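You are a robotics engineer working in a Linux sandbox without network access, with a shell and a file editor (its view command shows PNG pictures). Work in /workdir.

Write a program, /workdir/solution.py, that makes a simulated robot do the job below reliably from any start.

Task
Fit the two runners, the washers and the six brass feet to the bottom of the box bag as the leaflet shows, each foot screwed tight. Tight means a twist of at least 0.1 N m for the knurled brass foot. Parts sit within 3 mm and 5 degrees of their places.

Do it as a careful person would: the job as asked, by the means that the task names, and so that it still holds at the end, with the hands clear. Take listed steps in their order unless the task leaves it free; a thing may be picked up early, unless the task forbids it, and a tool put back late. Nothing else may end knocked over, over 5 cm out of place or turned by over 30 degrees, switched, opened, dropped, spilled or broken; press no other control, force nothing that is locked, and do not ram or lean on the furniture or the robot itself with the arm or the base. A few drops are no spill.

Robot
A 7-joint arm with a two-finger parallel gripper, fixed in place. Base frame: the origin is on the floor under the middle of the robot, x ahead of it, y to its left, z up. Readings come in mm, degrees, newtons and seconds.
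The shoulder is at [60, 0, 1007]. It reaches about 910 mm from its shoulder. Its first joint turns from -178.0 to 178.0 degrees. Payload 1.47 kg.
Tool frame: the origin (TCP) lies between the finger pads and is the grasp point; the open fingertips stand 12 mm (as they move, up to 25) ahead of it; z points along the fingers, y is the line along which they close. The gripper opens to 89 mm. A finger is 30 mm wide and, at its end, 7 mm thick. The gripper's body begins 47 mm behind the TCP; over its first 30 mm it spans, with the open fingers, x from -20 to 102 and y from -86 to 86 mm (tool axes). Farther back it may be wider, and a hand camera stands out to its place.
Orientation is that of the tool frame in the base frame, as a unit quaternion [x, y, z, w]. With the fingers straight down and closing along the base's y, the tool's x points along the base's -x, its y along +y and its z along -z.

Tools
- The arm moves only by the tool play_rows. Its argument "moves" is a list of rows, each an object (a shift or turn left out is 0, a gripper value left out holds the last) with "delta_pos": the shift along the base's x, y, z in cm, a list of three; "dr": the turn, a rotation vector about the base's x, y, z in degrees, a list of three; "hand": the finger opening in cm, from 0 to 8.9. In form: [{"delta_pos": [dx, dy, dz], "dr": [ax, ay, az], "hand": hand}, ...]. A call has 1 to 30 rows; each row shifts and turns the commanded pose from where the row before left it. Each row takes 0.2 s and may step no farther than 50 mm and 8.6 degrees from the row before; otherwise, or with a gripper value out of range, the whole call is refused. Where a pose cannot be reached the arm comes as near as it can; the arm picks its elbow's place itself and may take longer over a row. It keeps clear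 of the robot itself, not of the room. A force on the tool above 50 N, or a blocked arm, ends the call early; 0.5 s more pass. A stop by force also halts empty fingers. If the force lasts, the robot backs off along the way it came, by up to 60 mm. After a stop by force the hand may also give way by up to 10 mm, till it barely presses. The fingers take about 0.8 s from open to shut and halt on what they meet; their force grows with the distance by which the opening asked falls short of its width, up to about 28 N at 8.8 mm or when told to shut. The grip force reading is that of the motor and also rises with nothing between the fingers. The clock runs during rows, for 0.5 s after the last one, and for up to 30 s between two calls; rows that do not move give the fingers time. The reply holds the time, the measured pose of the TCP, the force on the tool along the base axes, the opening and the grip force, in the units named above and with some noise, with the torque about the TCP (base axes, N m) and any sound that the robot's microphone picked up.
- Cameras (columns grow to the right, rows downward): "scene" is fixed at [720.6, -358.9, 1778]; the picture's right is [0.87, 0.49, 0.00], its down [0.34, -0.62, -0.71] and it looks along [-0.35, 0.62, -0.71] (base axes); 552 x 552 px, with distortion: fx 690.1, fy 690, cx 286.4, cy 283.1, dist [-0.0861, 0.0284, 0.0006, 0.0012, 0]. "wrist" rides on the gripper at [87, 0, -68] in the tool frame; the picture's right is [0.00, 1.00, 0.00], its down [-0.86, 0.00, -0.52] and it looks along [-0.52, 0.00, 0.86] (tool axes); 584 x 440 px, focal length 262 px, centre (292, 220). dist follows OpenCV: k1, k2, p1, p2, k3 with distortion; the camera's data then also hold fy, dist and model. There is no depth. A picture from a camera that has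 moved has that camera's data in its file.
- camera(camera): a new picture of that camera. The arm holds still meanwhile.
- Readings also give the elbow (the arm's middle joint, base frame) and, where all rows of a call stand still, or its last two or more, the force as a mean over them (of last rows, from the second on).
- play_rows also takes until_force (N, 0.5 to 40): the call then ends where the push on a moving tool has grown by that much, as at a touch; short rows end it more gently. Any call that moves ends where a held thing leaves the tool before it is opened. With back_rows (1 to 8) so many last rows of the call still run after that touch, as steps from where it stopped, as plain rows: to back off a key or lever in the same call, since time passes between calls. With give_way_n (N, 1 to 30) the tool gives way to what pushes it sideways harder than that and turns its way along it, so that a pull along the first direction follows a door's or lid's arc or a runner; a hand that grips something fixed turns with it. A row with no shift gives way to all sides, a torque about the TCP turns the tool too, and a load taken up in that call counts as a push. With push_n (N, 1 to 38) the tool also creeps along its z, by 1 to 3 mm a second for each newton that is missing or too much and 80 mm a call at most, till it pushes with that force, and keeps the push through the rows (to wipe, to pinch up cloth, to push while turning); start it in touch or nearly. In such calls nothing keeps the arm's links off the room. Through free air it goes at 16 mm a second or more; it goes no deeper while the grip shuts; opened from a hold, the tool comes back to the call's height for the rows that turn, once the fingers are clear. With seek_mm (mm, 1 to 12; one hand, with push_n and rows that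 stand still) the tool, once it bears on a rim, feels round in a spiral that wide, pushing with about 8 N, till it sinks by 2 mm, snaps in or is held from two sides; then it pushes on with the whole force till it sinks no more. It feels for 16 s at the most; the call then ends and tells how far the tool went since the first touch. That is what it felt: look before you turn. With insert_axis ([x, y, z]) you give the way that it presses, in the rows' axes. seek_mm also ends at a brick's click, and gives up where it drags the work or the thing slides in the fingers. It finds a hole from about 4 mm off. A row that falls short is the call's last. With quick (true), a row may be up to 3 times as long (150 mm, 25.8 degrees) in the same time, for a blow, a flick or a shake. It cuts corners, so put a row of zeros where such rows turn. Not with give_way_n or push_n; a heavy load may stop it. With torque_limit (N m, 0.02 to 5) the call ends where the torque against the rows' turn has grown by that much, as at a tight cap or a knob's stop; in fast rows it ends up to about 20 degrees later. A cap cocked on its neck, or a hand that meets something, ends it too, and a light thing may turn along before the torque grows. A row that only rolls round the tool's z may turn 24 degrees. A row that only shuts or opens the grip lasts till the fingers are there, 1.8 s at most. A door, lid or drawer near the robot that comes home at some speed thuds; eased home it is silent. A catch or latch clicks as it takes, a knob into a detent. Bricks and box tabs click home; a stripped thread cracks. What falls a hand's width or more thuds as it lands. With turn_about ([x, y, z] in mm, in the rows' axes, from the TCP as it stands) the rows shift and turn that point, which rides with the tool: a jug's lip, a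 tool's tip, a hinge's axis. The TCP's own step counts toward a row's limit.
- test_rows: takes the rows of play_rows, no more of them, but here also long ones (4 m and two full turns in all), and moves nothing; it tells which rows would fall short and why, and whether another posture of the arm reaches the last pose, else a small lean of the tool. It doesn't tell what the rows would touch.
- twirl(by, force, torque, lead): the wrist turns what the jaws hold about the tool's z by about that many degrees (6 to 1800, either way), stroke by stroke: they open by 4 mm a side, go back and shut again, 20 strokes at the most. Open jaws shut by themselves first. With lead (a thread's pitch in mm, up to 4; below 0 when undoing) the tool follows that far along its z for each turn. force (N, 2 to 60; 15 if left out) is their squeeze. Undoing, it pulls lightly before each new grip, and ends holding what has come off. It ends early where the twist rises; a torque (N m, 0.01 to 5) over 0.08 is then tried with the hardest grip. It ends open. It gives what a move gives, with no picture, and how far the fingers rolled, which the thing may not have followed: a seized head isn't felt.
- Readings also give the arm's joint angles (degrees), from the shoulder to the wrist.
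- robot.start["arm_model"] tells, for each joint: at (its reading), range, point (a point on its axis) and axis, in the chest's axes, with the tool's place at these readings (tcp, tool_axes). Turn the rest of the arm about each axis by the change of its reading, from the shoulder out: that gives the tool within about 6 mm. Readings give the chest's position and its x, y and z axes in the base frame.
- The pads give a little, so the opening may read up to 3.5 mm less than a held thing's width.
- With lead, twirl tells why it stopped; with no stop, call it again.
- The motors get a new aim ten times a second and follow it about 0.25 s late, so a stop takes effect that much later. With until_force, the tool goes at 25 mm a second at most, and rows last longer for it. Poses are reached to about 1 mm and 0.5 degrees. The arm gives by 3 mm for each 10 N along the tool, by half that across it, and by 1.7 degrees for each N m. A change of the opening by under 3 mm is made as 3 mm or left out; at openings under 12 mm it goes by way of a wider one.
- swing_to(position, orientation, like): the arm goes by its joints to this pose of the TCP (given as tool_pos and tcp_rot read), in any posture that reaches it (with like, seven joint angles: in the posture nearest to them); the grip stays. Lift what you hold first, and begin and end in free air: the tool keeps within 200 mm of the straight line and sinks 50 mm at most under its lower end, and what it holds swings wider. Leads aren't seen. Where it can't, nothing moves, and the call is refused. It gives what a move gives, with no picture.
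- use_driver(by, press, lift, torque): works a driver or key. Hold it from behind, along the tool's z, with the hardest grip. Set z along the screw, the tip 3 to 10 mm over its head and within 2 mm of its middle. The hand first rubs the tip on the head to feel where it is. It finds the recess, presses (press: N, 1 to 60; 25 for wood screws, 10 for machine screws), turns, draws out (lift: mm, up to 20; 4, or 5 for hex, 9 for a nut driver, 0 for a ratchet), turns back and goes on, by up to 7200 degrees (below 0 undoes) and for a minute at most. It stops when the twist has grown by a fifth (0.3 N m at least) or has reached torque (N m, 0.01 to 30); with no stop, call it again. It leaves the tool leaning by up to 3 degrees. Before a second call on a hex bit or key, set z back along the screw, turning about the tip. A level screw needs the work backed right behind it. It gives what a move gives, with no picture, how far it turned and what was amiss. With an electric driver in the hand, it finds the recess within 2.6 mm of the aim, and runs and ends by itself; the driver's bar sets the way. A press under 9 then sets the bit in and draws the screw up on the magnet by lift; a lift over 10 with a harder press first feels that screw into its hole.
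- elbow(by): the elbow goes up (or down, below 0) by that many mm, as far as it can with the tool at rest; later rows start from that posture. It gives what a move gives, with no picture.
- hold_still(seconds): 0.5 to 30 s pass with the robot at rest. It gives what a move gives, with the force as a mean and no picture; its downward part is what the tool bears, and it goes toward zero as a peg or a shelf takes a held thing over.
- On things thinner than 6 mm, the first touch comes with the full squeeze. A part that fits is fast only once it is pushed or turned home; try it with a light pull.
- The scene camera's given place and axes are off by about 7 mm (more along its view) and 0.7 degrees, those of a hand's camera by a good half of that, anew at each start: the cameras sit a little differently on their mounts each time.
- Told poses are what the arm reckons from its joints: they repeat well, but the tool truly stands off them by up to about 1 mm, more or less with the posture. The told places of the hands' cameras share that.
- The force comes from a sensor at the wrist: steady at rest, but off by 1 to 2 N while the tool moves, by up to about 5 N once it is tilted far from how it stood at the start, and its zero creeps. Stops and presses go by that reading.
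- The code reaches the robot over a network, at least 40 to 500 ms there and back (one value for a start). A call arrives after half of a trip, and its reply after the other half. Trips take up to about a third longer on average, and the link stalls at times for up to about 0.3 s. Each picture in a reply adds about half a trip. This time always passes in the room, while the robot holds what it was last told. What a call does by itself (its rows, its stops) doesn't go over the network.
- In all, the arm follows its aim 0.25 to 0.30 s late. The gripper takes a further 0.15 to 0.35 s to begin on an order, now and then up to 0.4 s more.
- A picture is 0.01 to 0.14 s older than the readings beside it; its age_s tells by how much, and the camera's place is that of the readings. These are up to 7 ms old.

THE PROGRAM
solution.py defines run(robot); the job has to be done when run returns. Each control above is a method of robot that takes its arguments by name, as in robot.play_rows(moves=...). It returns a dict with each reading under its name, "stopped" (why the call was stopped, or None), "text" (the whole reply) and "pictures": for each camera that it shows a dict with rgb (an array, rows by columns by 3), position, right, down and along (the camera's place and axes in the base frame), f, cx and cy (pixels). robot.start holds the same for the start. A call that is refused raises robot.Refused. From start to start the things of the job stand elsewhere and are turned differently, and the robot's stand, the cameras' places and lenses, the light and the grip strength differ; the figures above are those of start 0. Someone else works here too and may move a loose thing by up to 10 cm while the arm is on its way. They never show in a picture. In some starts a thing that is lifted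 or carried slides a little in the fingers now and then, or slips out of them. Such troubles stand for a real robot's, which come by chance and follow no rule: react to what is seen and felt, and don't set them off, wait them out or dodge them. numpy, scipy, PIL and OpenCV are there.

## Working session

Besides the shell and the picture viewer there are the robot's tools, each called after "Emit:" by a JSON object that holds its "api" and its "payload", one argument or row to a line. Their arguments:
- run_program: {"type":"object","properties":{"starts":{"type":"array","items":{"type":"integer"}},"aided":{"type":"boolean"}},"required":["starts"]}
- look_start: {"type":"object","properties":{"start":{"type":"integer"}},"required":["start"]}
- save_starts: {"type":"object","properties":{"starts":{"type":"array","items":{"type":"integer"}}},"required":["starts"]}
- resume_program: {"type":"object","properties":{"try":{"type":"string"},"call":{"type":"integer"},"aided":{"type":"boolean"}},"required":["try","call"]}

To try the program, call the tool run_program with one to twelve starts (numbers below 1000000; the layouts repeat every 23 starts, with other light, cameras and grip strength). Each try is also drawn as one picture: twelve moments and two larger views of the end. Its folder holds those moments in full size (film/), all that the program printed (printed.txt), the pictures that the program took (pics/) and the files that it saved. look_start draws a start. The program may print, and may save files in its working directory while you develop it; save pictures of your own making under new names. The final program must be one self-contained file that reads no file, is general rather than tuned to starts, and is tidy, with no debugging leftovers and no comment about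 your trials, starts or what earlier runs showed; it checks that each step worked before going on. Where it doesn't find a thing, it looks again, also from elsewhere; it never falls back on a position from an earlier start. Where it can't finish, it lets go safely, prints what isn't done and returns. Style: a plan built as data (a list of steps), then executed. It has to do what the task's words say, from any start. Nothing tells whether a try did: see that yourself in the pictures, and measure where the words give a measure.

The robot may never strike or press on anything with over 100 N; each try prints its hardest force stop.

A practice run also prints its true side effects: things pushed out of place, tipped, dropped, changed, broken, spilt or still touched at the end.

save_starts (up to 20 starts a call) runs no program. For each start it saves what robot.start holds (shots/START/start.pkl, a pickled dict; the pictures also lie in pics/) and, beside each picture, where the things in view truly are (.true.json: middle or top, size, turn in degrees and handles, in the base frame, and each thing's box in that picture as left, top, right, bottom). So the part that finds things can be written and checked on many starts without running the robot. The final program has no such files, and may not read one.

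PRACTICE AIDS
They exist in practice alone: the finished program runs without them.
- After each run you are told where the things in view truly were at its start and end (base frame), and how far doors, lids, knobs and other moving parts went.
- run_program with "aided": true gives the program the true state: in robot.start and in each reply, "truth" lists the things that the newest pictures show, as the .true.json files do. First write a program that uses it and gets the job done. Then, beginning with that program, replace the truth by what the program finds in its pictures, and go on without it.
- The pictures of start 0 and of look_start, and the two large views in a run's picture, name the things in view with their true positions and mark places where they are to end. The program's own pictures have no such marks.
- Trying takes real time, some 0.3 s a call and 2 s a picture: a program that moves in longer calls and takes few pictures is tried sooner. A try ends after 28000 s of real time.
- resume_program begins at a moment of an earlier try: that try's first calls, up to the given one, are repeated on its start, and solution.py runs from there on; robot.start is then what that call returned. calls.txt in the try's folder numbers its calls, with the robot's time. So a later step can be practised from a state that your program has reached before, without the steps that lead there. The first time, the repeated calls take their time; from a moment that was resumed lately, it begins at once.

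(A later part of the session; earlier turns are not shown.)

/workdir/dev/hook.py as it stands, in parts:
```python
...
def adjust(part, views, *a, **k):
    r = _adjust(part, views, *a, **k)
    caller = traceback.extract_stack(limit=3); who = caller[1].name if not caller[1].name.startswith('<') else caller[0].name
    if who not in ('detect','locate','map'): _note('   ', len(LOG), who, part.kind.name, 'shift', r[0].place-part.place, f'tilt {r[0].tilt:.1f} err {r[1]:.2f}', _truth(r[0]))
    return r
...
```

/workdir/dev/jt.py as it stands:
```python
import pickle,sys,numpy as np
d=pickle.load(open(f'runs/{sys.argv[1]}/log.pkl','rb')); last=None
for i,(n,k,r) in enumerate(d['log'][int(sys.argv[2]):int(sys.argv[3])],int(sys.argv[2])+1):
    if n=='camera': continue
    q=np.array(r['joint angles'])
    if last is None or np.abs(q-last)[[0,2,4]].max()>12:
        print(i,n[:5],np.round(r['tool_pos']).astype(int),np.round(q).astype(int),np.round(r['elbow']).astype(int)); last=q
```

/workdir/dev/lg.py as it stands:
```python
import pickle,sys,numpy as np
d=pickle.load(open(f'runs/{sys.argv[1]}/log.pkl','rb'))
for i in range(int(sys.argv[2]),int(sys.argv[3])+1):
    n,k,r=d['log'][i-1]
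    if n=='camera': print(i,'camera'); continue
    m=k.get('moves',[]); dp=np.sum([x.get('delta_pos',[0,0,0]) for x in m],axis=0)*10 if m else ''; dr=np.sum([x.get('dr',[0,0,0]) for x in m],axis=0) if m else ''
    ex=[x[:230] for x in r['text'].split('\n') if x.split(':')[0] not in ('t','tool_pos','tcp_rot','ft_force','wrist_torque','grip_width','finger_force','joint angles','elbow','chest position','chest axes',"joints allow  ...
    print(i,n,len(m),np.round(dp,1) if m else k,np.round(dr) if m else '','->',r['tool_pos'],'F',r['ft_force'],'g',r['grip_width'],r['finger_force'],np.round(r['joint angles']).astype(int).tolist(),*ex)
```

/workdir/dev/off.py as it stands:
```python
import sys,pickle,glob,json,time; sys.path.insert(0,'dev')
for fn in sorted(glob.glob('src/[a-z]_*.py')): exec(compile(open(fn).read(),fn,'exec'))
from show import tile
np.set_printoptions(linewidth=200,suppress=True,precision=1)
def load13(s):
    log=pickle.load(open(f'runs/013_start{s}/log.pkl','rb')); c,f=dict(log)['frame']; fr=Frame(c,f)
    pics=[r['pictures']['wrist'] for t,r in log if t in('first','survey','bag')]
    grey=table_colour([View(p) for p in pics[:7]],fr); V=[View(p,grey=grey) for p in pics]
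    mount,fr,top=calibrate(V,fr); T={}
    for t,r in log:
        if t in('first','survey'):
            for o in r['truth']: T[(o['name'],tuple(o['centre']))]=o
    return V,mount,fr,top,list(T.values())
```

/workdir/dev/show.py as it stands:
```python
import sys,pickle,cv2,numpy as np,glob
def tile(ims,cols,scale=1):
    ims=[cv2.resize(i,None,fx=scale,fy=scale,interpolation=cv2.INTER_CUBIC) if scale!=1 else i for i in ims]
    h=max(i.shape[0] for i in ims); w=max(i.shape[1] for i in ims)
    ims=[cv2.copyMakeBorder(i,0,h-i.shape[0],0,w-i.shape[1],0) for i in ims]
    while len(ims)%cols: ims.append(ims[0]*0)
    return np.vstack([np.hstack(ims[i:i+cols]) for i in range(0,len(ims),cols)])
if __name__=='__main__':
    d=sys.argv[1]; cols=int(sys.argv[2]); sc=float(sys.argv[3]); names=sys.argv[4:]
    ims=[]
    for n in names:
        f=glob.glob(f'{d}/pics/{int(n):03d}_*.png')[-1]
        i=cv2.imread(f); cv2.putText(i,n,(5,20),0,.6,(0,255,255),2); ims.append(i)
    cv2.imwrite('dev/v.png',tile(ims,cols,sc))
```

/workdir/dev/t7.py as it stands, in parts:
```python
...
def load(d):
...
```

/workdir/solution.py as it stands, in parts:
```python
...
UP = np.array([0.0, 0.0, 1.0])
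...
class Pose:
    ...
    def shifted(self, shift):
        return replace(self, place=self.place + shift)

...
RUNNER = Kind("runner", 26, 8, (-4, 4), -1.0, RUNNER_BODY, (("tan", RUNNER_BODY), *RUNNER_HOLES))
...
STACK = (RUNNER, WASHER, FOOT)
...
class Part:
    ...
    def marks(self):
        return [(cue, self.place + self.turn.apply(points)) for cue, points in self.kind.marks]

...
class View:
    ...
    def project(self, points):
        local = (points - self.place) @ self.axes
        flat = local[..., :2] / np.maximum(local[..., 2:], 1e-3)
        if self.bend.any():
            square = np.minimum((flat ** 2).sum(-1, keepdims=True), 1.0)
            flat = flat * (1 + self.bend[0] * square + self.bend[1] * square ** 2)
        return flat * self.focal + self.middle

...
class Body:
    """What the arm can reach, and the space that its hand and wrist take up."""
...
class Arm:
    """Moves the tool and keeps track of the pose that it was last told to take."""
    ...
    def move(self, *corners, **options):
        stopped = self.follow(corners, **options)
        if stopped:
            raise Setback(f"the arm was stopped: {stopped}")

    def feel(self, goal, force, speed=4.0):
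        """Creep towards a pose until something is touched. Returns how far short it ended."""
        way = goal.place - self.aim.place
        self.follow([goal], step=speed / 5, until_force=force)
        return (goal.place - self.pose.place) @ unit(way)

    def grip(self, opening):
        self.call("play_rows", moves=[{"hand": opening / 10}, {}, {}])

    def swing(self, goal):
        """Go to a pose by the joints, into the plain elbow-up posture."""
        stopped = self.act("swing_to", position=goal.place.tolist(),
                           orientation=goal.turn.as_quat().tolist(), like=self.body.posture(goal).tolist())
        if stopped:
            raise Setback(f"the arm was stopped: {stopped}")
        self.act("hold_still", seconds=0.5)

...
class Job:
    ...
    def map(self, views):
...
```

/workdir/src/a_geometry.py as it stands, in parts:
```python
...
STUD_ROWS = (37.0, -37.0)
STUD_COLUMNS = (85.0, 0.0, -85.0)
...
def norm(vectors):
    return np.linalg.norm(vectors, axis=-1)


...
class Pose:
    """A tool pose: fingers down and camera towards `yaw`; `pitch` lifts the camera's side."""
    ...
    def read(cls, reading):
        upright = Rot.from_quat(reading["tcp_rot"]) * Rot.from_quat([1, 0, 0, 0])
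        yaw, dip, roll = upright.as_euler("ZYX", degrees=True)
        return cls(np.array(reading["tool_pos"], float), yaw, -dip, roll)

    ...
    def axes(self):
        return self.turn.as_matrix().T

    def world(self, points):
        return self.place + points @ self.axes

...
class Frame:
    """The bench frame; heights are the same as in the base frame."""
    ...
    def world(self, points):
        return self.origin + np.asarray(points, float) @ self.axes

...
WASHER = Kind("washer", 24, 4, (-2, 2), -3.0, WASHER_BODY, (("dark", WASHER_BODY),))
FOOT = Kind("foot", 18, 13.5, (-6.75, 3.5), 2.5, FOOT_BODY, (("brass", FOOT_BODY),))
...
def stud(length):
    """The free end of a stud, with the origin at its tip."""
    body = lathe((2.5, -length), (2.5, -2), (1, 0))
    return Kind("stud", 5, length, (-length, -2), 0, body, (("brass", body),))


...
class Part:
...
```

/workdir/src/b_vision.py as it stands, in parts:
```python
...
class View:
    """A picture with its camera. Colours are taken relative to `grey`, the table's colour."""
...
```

View /workdir/dev/v.png

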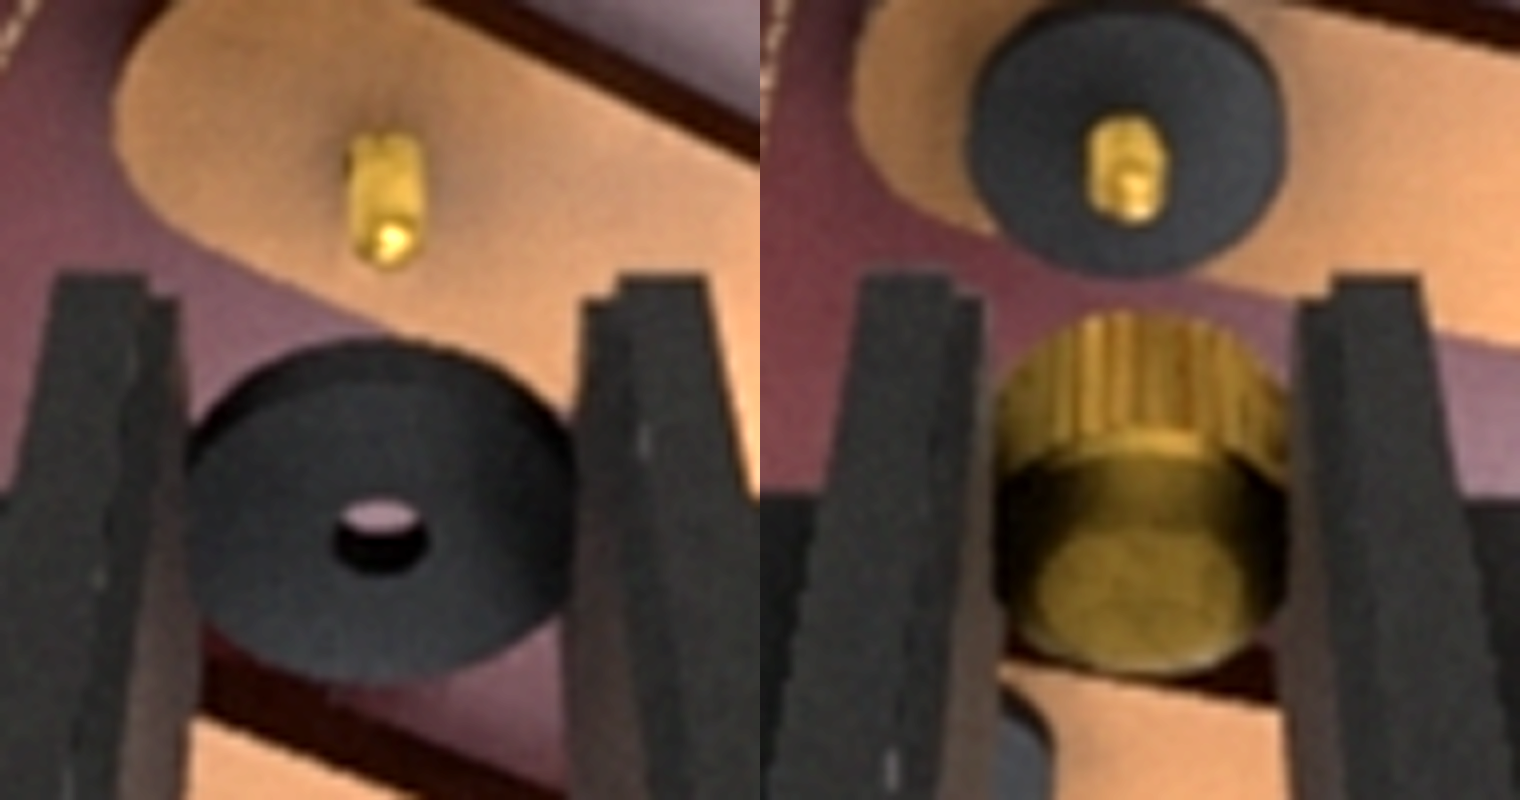

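```bash
cd /workdir && cat >> dev/off.py <<'E'
class Log:
    def __init__(s,name):
        d=pickle.load(open(f'runs/{name}/log.pkl','rb')); s.log=d['log']; s.mount=d['mount']; s.grey=d['grey']; s.top=d['top']; s.frame=Frame(*d['frame']); s.name=name
        s.trace=open(f'runs/{name}/trace.txt').read().split('\n')
    def view(s,n): return View(s.log[n-1][2]['picture'],s.mount,s.grey)
    def pose(s,n):
        while 'tool_pos' not in s.log[n-1][2]: n-=1
        return Pose.read(s.log[n-1][2])
    def truth(s,n,name,near):
        T=[o for o in s.log[n-1][2]['truth'] if name in o['name'] and 'rest' not in o['name']]
        return min(T,key=lambda o:norm(o['centre']-near))
    def calls(s,tag): return [int(l.split()[0]) for l in s.trace if tag in l]
E
cat > dev/t20.py <<'E'
exec(open('dev/off.py').read())
L=Log('016_start2'); np.set_printoptions(precision=2); print(L.frame.origin,L.frame.yaw,L.top)
for kind,stack in((WASHER,8),(FOOT,12)):
    R=[]
    for n in L.calls('aim_at '+kind.name):
        v=L.view(n); p=L.pose(n); tips=np.array([L.frame.world([*s,L.top+19]) for s in product(STUD_ROWS,STUD_COLUMNS)]); t=tips[norm(tips-p.place).argmin()]; row=[]
        for ext in (0,1,2):
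            f,e,_=adjust(Part(stud(19-stack+ext),t),[v],2*np.eye(3)[:2],slacks=(5,1)); row+=[*(p.axes@(f.place-t))[:2],e]
        R.append(row)
    print(kind.name,len(R),np.mean(R,0),np.std(R,0))
E
python3 dev/t20.py; grep -v swing runs/016_start2/trace.txt | grep -v hold_still | sed -n '/near left foot/,$p' | cut -c1-170 | sed 's/F \[[^]]*\]//; s/J \[[^]]*\]//' | grep -v bag_shift | head -48
```

```text
[653.65 174.63   0.  ] -0.023521074454626766 862.9318486405116
washer 24 [ 0.79 -0.12  0.36  0.46 -0.1   0.41  0.18 -0.1   0.52] [0.4  0.2  0.08 0.38 0.19 0.09 0.36 0.19 0.1 ]
foot 5 [ 0.36 -0.05  0.35 -0.01 -0.08  0.43 -0.34 -0.02  0.53] [0.66 0.63 0.04 0.66 0.65 0.08 0.68 0.6  0.12]
# 412 screw on the near left foot
    417 locate foot [792.5 360.2 746.6] shift [0.1 0.4 0.2] tilt 0 true-est [0.5 0.4 0.1] tilt 0
    grasp [138.8 186.  746.9] yaw 15 p 30 r 0 room 12 slack 17 [-11.    0.   20.7] lean 30
    420 last_look foot shift [ 0.3 -0.2  0. ] tilt 0.0 err 0.46 true-est [0.2 0.7 0.1] tilt 0
  422 play_rows t1221 [791.1 359.8 770.1]  g 30.7 
  427 play_rows t1234 [652.9 133.  892.9]  g 18.2  stopped in row 13: the force on the tool changed by as much 
    434 locate foot [654.4 132.  869.7] shift [-0.3  0.3 -0.6] tilt 21 true-est [0.9 0.7 1. ] tilt 0
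    grasp [  0.5 -42.3 869. ] yaw 83 p 8 r -7 room 1 slack 141 [-11.   -0.   23.1] lean 29
    437 last_look foot shift [-0.  -0.4  0. ] tilt 20.8 err 0.69 true-est [0.9 1.1 1. ] tilt 0
  439 play_rows t1254 [652.9 140.  893.2]  g 30.1 
  444 play_rows t1267 [651.8 133.9 897.4]  g 18.2  stopped in row 12: the force on the tool changed by as much 
    451 locate foot [653.2 133.  871.2] shift [ 0.5 -0.  -1.2] tilt 23 true-est [0.3 0.  0. ] tilt 0
    grasp [  0.1 -41.7 870. ] yaw -96 p 30 r 0 room 1 slack 53 [-11.    0.   20.3] lean 7
    454 last_look foot shift [0.  0.6 0. ] tilt 22.5 err 0.65 true-est [ 0.3 -0.6  0. ] tilt 0
  456 play_rows t1288 [653.6 134.1 892.7]  g 30.1 
  461 play_rows t1303 [653.9 224.9 893.9]  g 17.9  stopped in row 10: the force on the tool changed by as much 
    468 locate foot [653.9 216.6 872.7] shift [ 0.7 -1.1 -3.2] tilt 22 true-est [ 0.4 -0.5  0.4] tilt 0
    grasp [  1.   40.9 869.6] yaw 82 p 8 r -7 room 1 slack 122 [-6.   0.  23.2] lean -15
    471 last_look foot shift [-0.3 -0.   0. ] tilt 22.4 err 0.82 true-est [ 0.6 -0.5  0.4] tilt 0
  473 play_rows t1324 [652.2 218.  892.8]  g 30.1 
  478 play_rows t1337 [665.4 132.4 892.6]  g 18.2  stopped in row 12: the force on the tool changed by as much 
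  !! 480 the foot cannot be taken squarely
    485 locate foot [654.4 132.3 871.8] shift [-2.9  0.3 -2. ] tilt 19 true-est [0.5 0.4 0.2] tilt 0
    grasp [ -2.1 -42.  869.8] yaw 92 p 0 r 13 room 3 slack 39 [-6.  0. 24.] lean 19
    488 last_look foot shift [-0.   0.9  0. ] tilt 18.9 err 0.93 true-est [ 0.5 -0.5  0.2] tilt 0
  490 play_rows t1358 [656.9 139.7 893.9]  g 30.4 
  495 play_rows t1370 [651.3 131.8 897.6]  g 18.9  stopped in row 9: the force on the tool changed by as much a
    502 locate foot [653.2 131.8 872.7] shift [ 0.7 -0.8 -2.9] tilt 0 true-est [0.2 0.  0.1] tilt 0
    grasp [  0.2 -43.6 869.9] yaw 0 p 0 r 0 room 7 slack 101 [ 0.   0.  20.7] lean -0
    505 last_look foot shift [ 0.1 -0.2  0. ] tilt 0.0 err 0.77 true-est [0.1 0.2 0.1] tilt 0
  507 play_rows t1388 [654.9 130.6 890.7]  g 29.4 
    512 aim_at foot shift [-0.5  0.2 -0.4] tilt 0.5 err 0.61 true-est [ 0.1 -0.3  0.9] tilt 0
  514 play_rows t1399 [618.3 259.8 907.5]  g 17.9  stopped in row 10: the force on the tool changed by as much 
  515 twirl t1461 [617.7 258.4 905.8]  g 28.2  None ['fingers rolled: 1080.0']
  516 twirl t1522 [617.1 258.2 903.7]  g 28.2  None ['fingers rolled: 890.0']
  517 twirl t1554 [617.1 259.8 902.7]  g 28.2  the twist at the wrist rose to the torque asked for ['fingers rolled: 183.0']
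# 518 screw on the near middle foot
    523 locate foot [774.  426.8 746.4] shift [0.2 0.  0.5] tilt 0 true-est [-0.2  0.2  0.1] tilt 0
    grasp [120.4 252.3 746.9] yaw 30 p 30 r 0 room 11 slack 10 [-6.  -0.  23.6] lean 30
    526 last_look foot shift [0.  0.1 0. ] tilt 0.0 err 0.32 true-est [-0.2  0.1  0.1] tilt 0
  528 play_rows t1576 [768.  423.5 770. ]  g 30.7 
  533 play_rows t1589 [649.7 135.7 893.2]  g 18.2  stopped in row 13: the force on the tool changed by as much 
    540 locate foot [655.8 132.1 870. ] shift [-0.9 -0.5 -0.2] tilt 19 true-est [0.  0.4 0.3] tilt 0
    grasp [  1.3 -43.  869.7] yaw -79 p 8 r 7 room 1 slack 132 [-6.   0.  23.1] lean -12
    543 last_look foot shift [-0.2 -0.1  0. ] tilt 19.4 err 0.74 true-est [0.2 0.4 0.3] tilt 0
  545 play_rows t1609 [652.  128.2 893.4]  g 30.1 
  550 play_rows t1622 [665.2 132.1 893.6]  g 18.2  stopped in row 12: the force on the tool changed by as much 
    557 locate foot [654.6 132.1 871.9] shift [-2.9  0.6 -2.4] tilt 18 true-est [0.3 0.4 0.5] tilt 0
```

```bash
cd /workdir && cat > dev/t21.py <<'E'
exec(open('dev/off.py').read())
L=Log(sys.argv[1]); ims=[]; ims2=[]
for n in map(int,sys.argv[2:]):
    cams=[i for i in range(n,0,-1) if L.log[i-1][0]=='camera'][:2]
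    line=[l for l in L.trace if l.strip().startswith(f'{n} locate')][0]; kind=[k for k in STACK if k.name in line][0]
    p=np.array(line.split('[')[1].split(']')[0].split(),float)
    for c in cams:
        v=L.view(c); u=v.project(p); k=8; h=22 if kind is not RUNNER else 150
        M=np.array([[k*22/h,0,176-u[0]*k*22/h],[0,k*22/h,176-u[1]*k*22/h]])
        ims.append(cv2.warpAffine(np.clip(v.rgb[...,::-1]*1.5,0,255).astype(np.uint8),M,(352,352),flags=cv2.INTER_CUBIC))
        c=getattr(v,kind.marks[0][0]); c=cv2.warpAffine(c,M,(352,352),flags=cv2.INTER_CUBIC); ims2.append(cv2.cvtColor(cv2.normalize(c,None,0,255,cv2.NORM_MINMAX).astype(np.uint8),cv2.COLOR_GRAY2BGR))
cv2.imwrite('dev/v.png',tile(ims+ims2,len(ims),min(1,1500/352/len(ims))))
E
python3 dev/t21.py 016_start2 434 502 417
cat src/[a-f]_*.py > solution.py; cat >> solution.py <<'E'
def run(robot):
    a=Arm.__new__(Arm); a.robot=robot; a.reading=robot.start; a.body=Body(robot.start); a.aim=a.pose
    c=np.array([453.6,175.,0]); a.move(a.aim.shifted(UP*60)); a.swing(Pose(c+[0,100,1050],30)); a.grip(30)
    for yaw,ds,zmin in ((90,(28,34,40,46,52,58),776),(45,(46,52),776),(0,(50,56,62,68),776),(-90,(60,75,95,108),776)):
        out=[]
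        for d in ds:
            p=Pose(c+[0,118+d,900],yaw); a.move(replace(a.aim,place=a.aim.place*[1,1,0]+UP*900),p,p.shifted(-UP*55))
            a.feel(p.shifted(UP*(zmin-900)),3,speed=15); out.append((round(a.pose.place[1]-293,1),round(863-a.pose.place[2],1)))
        print(yaw,[(float(x),float(y)) for x,y in out])
    a.move(a.aim.shifted(UP*150))
E
```

```text
(no output)
```

Emit:
{"api": "run_program", "payload": {
  "starts": [9]
}}

```text
start 9: the program ran to its end; ended at 127 s after 37 calls; force stops 0; side effects: none; picture: runs/017_start9/film.png
truly, at the start (base frame, mm): tan leather runner middle [279.0, 152.0, 759.0], turned -90.0 degrees; tan leather runner middle [335.0, 152.0, 759.0], turned -90.0 degrees; black washer middle [326.0, 395.0, 758.0], turned -88.0 degrees; black washer middle [386.0, 398.0, 758.0], turned -88.0 degrees; black washer middle [446.0, 400.0, 758.0], turned -88.0 degrees; black washer middle [383.0, -17.0, 758.0], turned -89.0 degrees; black washer middle [443.0, -16.0, 758.0], turned -89.0 degrees; black washer middle [503.0, -16.0, 758.0], turned -89.0 degrees; knurled brass foot middle [220.0, 224.0, 747.0], turned -155.0 degrees; knurled brass foot middle [576.0, 462.0, 747.0], turned 51.0 degrees; knurled brass foot middle [282.0, 311.0, 747.0], turned -19.0 degrees; knurled brass foot middle [433.0, -129.0, 747.0], turned -142.0 degrees; knurled brass foot middle [556.0, -28.0, 747.0], turned -74.0 degrees; knurled brass foot middle [313.0, -52.0, 747.0], turned 112.0 degrees; upturned box bag middle [451.0, 175.0, 816.0], turned -90.0 degrees; fittings board middle [385.0, 425.0, 751.0], turned -88.0 degrees
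truly, at the end (base frame, mm): tan leather runner middle [279.0, 152.0, 759.0], turned -90.0 degrees; tan leather runner middle [335.0, 152.0, 759.0], turned -90.0 degrees; black washer middle [329.0, 395.0, 758.0], turned -87.0 degrees; black washer middle [389.0, 398.0, 758.0], turned -87.0 degrees; black washer middle [441.0, 405.0, 759.0], turned -90.0 degrees; black washer middle [383.0, -17.0, 758.0], turned -89.0 degrees; black washer middle [443.0, -16.0, 758.0], turned -89.0 degrees; black washer middle [503.0, -16.0, 758.0], turned -89.0 degrees; knurled brass foot middle [220.0, 224.0, 747.0], turned -155.0 degrees; knurled brass foot middle [576.0, 462.0, 747.0], turned 51.0 degrees; knurled brass foot middle [282.0, 311.0, 747.0], turned -19.0 degrees; knurled brass foot middle [433.0, -129.0, 747.0], turned -142.0 degrees; knurled brass foot middle [556.0, -28.0, 747.0], turned -74.0 degrees; knurled brass foot middle [313.0, -52.0, 747.0], turned 112.0 degrees; fittings board middle [388.0, 425.0, 751.0], turned -87.0 degrees; upturned box bag middle [451.0, 174.0, 816.0], turned -90.0 degrees
90 [(28.2, 38.1), (34.2, 81.8), (40.3, 81.5), (46.1, 81.6), (51.7, 81.9), (57.8, 88.1)]
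45 [(45.7, 39.6), (52.8, 87.4)]
0 [(49.6, 33.8), (56.1, 37.6), (62.3, 40.9), (67.4, 87.5)]
-90 [(59.4, 65.3), (75.8, 65.8), (94.1, 65.7), (108.2, 87.0)]
```

View /workdir/dev/v.png

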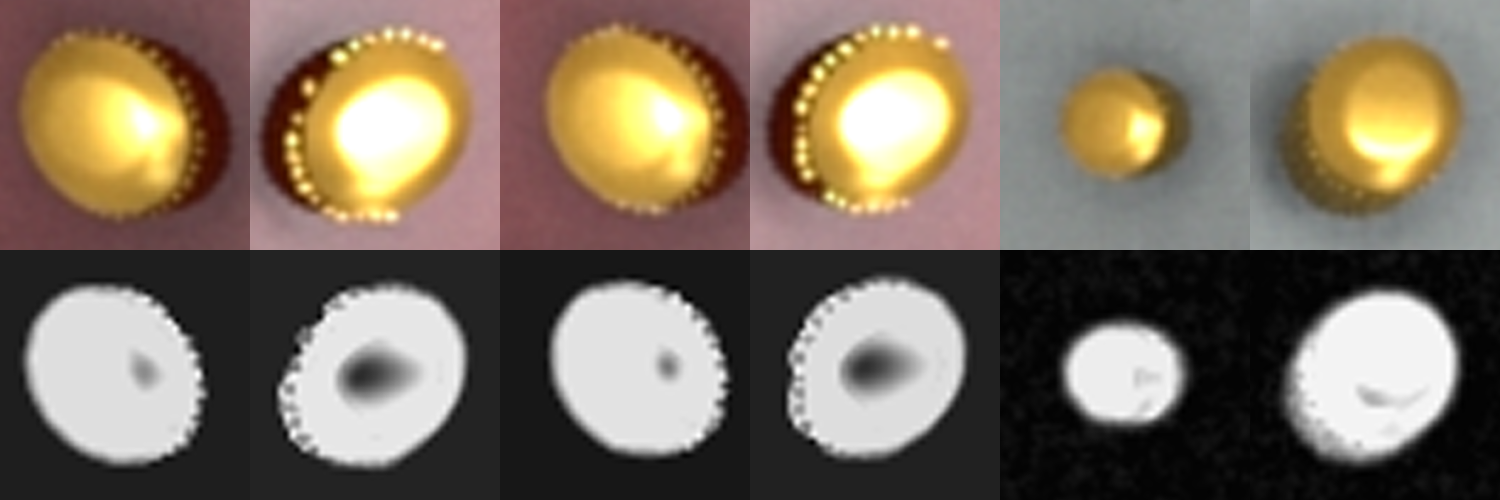

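```bash
cd /workdir && grep -v swing runs/016_start2/trace.txt | grep -v hold_still | sed -n '/near right foot/,$p' | cut -c1-170 | sed 's/J \[[^]]*\]//' | grep -v bag_shift | head -8;  python3 dev/lg.py 016_start2 722 729 | cut -c1-330; python3 dev/jt.py 016_start2 0 730 | awk '{print}' | wc -l; grep swing runs/016_start2/trace.txt | cut -c1-130
```

```text
# 641 screw on the near right foot
    646 locate foot [759.9 151.5 747.4] shift [ 0.4  0.2 -1. ] tilt 0 true-est [-0.2  0.3  0.5] tilt 0
    grasp [106.6 -22.9 746.5] yaw -30 p -5 r 7 room -8 slack 7 [-6.  0. 24.] lean -5
    649 last_look foot shift [ 0.5 -0.2  0. ] tilt 0.0 err 0.43 true-est [-0.8  0.6  0.5] tilt 0
  651 play_rows t1963 [764.7 145.5 779.2] F [0.8 0.6 1.2] g 30.4  stopped in row 7: the force on the tool changed by as much a
  !! 651 the fingers met something 10 mm above the foot
    map 668 [0, 0, 1] edge 328. top 862.9 [-0.3 -2.2 -2.8 -0.5  0.  -0.3]
    676 locate foot [760.  151.4 746.6] shift [0.1 0.2 0.2] tilt 0 true-est [-0.1  0.4  0.1] tilt 0
722 play_rows 3 [0 0 0] [0 0 0] -> [574.4, 93.7, 1059.8] F [1.0, 0.1, -0.1] g 29.4 0.0 [-135, 14, 149, 126, -23, 38, 28] mean force: [0.91, 0.25, -0.18]
723 play_rows 8 [-21.2  81.2 -30. ] [-5. 30. 19.] -> [553.0, 175.2, 1030.4] F [0.5, 0.2, 0.1] g 29.4 0.0 [-126, -11, 142, 96, 6, 76, -4] mean force: [0.54, 0.46, -0.01]
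724 swing_to 0 {'position': [553.6486490600945, 174.6730053892506, 1030.0], 'orientation': [0.9855903600184291, 0.16914976275106994, 0.0, 0.0], 'like': [19.476776312995963, 8.844528598944038, 0.0, 95.88734781307967, 0.0, 75.26812358797629, 0.0]}  -> [553.7, 174.3, 1029.9] F [0.7, 0.1, 0.1] g 29.4 0.0 [18, 9, 2, 96, 0, 75, 0]
725 hold_still 0 {'seconds': 0.5}  -> [553.6, 174.3, 1030.1] F [0.6, 0.6, 0.2] g 29.4 0.0 [18, 9, 2, 96, 0, 75, 0] mean force: [0.56, 0.31, 0.15]
726 play_rows 13 [ 203.5  -94.7 -150.1] [  1. -10. -20.] -> [757.4, 80.0, 879.9] F [0.8, 0.5, 0.1] g 29.4 0.1 [10, 44, -4, 71, 2, 55, 6] mean force: [0.81, 0.55, -0.24]
727 camera
728 play_rows 12 [-71.6 193.3  45.1] [0. 0. 0.] -> [686.0, 273.2, 924.6] F [0.3, 0.3, 0.1] g 29.4 0.2 [27, 38, -3, 73, -3, 60, 26] mean force: [0.67, 0.46, -0.15]
729 camera
142
  4 swing_to t6 [ 589.7  159.  1120. ] F [ 0.4 -0.1 -0.2] g 89. J [18. -2. -0. 45.  0.]
  31 swing_to t51 [ 553.4  175.3 1030.6] F [0.2 0.  0.1] g 38.1 J [18.  1. -0. 76.  0.]
  55 swing_to t103 [ 553.8  174.3 1030. ] F [ 0.2  0.3 -0.3] g 38.4 J [20.  0.  0. 75. -0.]
  364 swing_to t945 [ 553.3  174.7 1029.6] F [0.7 0.2 0.2] g 30.4 J [16.  3. -0. 75.  0.]
  671 swing_to t1998 [ 553.5  174.7 1029.8] F [ 0.5  0.7 -0.3] g 30.1 J [18.  1.  0. 75. -0.]
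  724 swing_to t2105 [ 553.7  174.3 1029.9] F [0.7 0.1 0.1] g 29.4 J [18.  2.  0. 75. -0.]
```

```bash
cd /workdir && grep -v swing runs/016_start2/trace.txt | grep -v hold_still | sed -n '/676 locate/,$p' | cut -c1-170 | sed 's/J \[[^]]*\]//' | head -20;  python3 dev/lg.py 016_start2 677 686 | cut -c1-300; python3 dev/lg.py 016_start2 730 731 | cut -c1-400
```

```text
    676 locate foot [760.  151.4 746.6] shift [0.1 0.2 0.2] tilt 0 true-est [-0.1  0.4  0.1] tilt 0
    grasp [106.5 -23.  746.9] yaw 45 p 12 r 7 room -9 slack 26 [-11.    0.   22.5] lean 12
  !! 678 the arm was stopped: it fell short
  !! 679 the arm was stopped: it fell short
    map 696 [0, 0, 1] edge 328. top 862.9 [-0.3 -2.2 -2.8 -0.5  0.  -0.3]
    701 locate foot [760.  151.6 747.1] shift [0.5 0.2 0.3] tilt 0 true-est [-0.4  0.2 -0.4] tilt 0
    grasp [106.8 -22.8 747.4] yaw 45 p 12 r 13 room -7 slack 8 [-11.   -0.   24.2] lean 12
  !! 703 the arm was stopped: it fell short
  !! 704 the arm was stopped: it fell short
    map 721 [0, 0, 1] edge 328. top 862.9 [-0.3 -2.2 -2.8 -0.5  0.  -0.3]
    729 locate foot [759.6 151.1 747. ] shift [0.7 0.6 0.4] tilt 0 true-est [-0.2  0.3 -0.5] tilt 0
    grasp [106.6 -22.9 747.5] yaw 45 p 12 r 13 room -7 slack 9 [-11.    0.   24.2] lean 12
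  !! 731 the arm was stopped: it fell short
real 3299 calls 731 t 2123.6
677 play_rows 10 [  69.7 -160.    15.4] [ 7.  1. 46.] -> [756.6, 113.2, 940.3] F [0.4, 0.5, -0.1] g 30.1 0.0 [0, 50, 10, 50, 6, 75, -40] mean force: [0.42, 0.28, 0.01]
678 play_rows 16 [   8.    33.9 -140.2] [-0. -0.  0.] -> [769.9, 143.9, 815.9] F [13.8, -1.6, 14.2] g 30.1 0.1 [2, 60, 10, 53, 6, 62, -40] mean force: [9.53, -2.2, 13.61]
679 play_rows 7 [ -7.6 -29.7 124.1] [0. 0. 0.] -> [756.9, 117.9, 924.2] F [0.2, 0.4, 0.1] g 30.1 0.1 [0, 50, 10, 53, 5, 72, -40] mean force: [0.12, 0.44, 0.03]
680 play_rows 5 [-2.5 -9.6 40. ] [-0. -0.  0.] -> [754.1, 108.0, 964.1] F [0.3, 0.5, -0.1] g 30.1 0.2 [0, 49, 10, 48, 5, 78, -40] mean force: [0.21, 0.41, -0.08]
681 play_rows 10 [-200.8   66.3   65.8] [-12.   7. -26.] -> [553.5, 174.5, 1030.1] F [0.6, 0.3, 0.0] g 30.1 0.1 [12, 9, 8, 96, -1, 76, 1] mean force: [0.09, 0.54, -0.35]
682 play_rows 3 [0 0 0] [0 0 0] -> [553.6, 174.4, 1030.1] F [0.3, 0.5, -0.2] g 88.3 0.1 [12, 9, 8, 96, -1, 76, 1] mean force: [0.42, 0.5, -0.17]
683 play_rows 8 [-1.4e+02  1.0e-01  3.0e+01] [  5. -30. -19.] -> [413.3, 174.8, 1059.7] F [0.7, 0.5, -0.4] g 88.3 0.1 [14, -39, 16, 145, -6, 45, 33] mean force: [0.23, 0.29, -0.35]
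684 camera
685 play_rows 9 [1.0e-01 1.9e+02 0.0e+00] [0. 0. 0.] -> [413.5, 364.9, 1060.3] F [0.6, 0.1, -0.5] g 88.3 0.1 [6, -13, 45, 120, -20, 51, 62] mean force: [0.76, 0.61, -0.24]
686 camera
730 play_rows 10 [  49.8 -128.3   15. ] [12.  3. 47.] -> [736.2, 145.3, 939.3] F [0.3, 0.7, 0.0] g 29.4 0.0 [0, 50, 13, 50, 8, 79, -40] mean force: [0.36, 0.35, 0.18]
731 play_rows 15 [  26.3    5.5 -137.1] [ 0. -0. -0.] -> [762.8, 148.9, 807.8] F [3.1, -1.6, 6.9] g 30.1 1.1 [2, 65, 12, 45, 8, 70, -42] mean force: [3.78, -1.59, 6.66]
```

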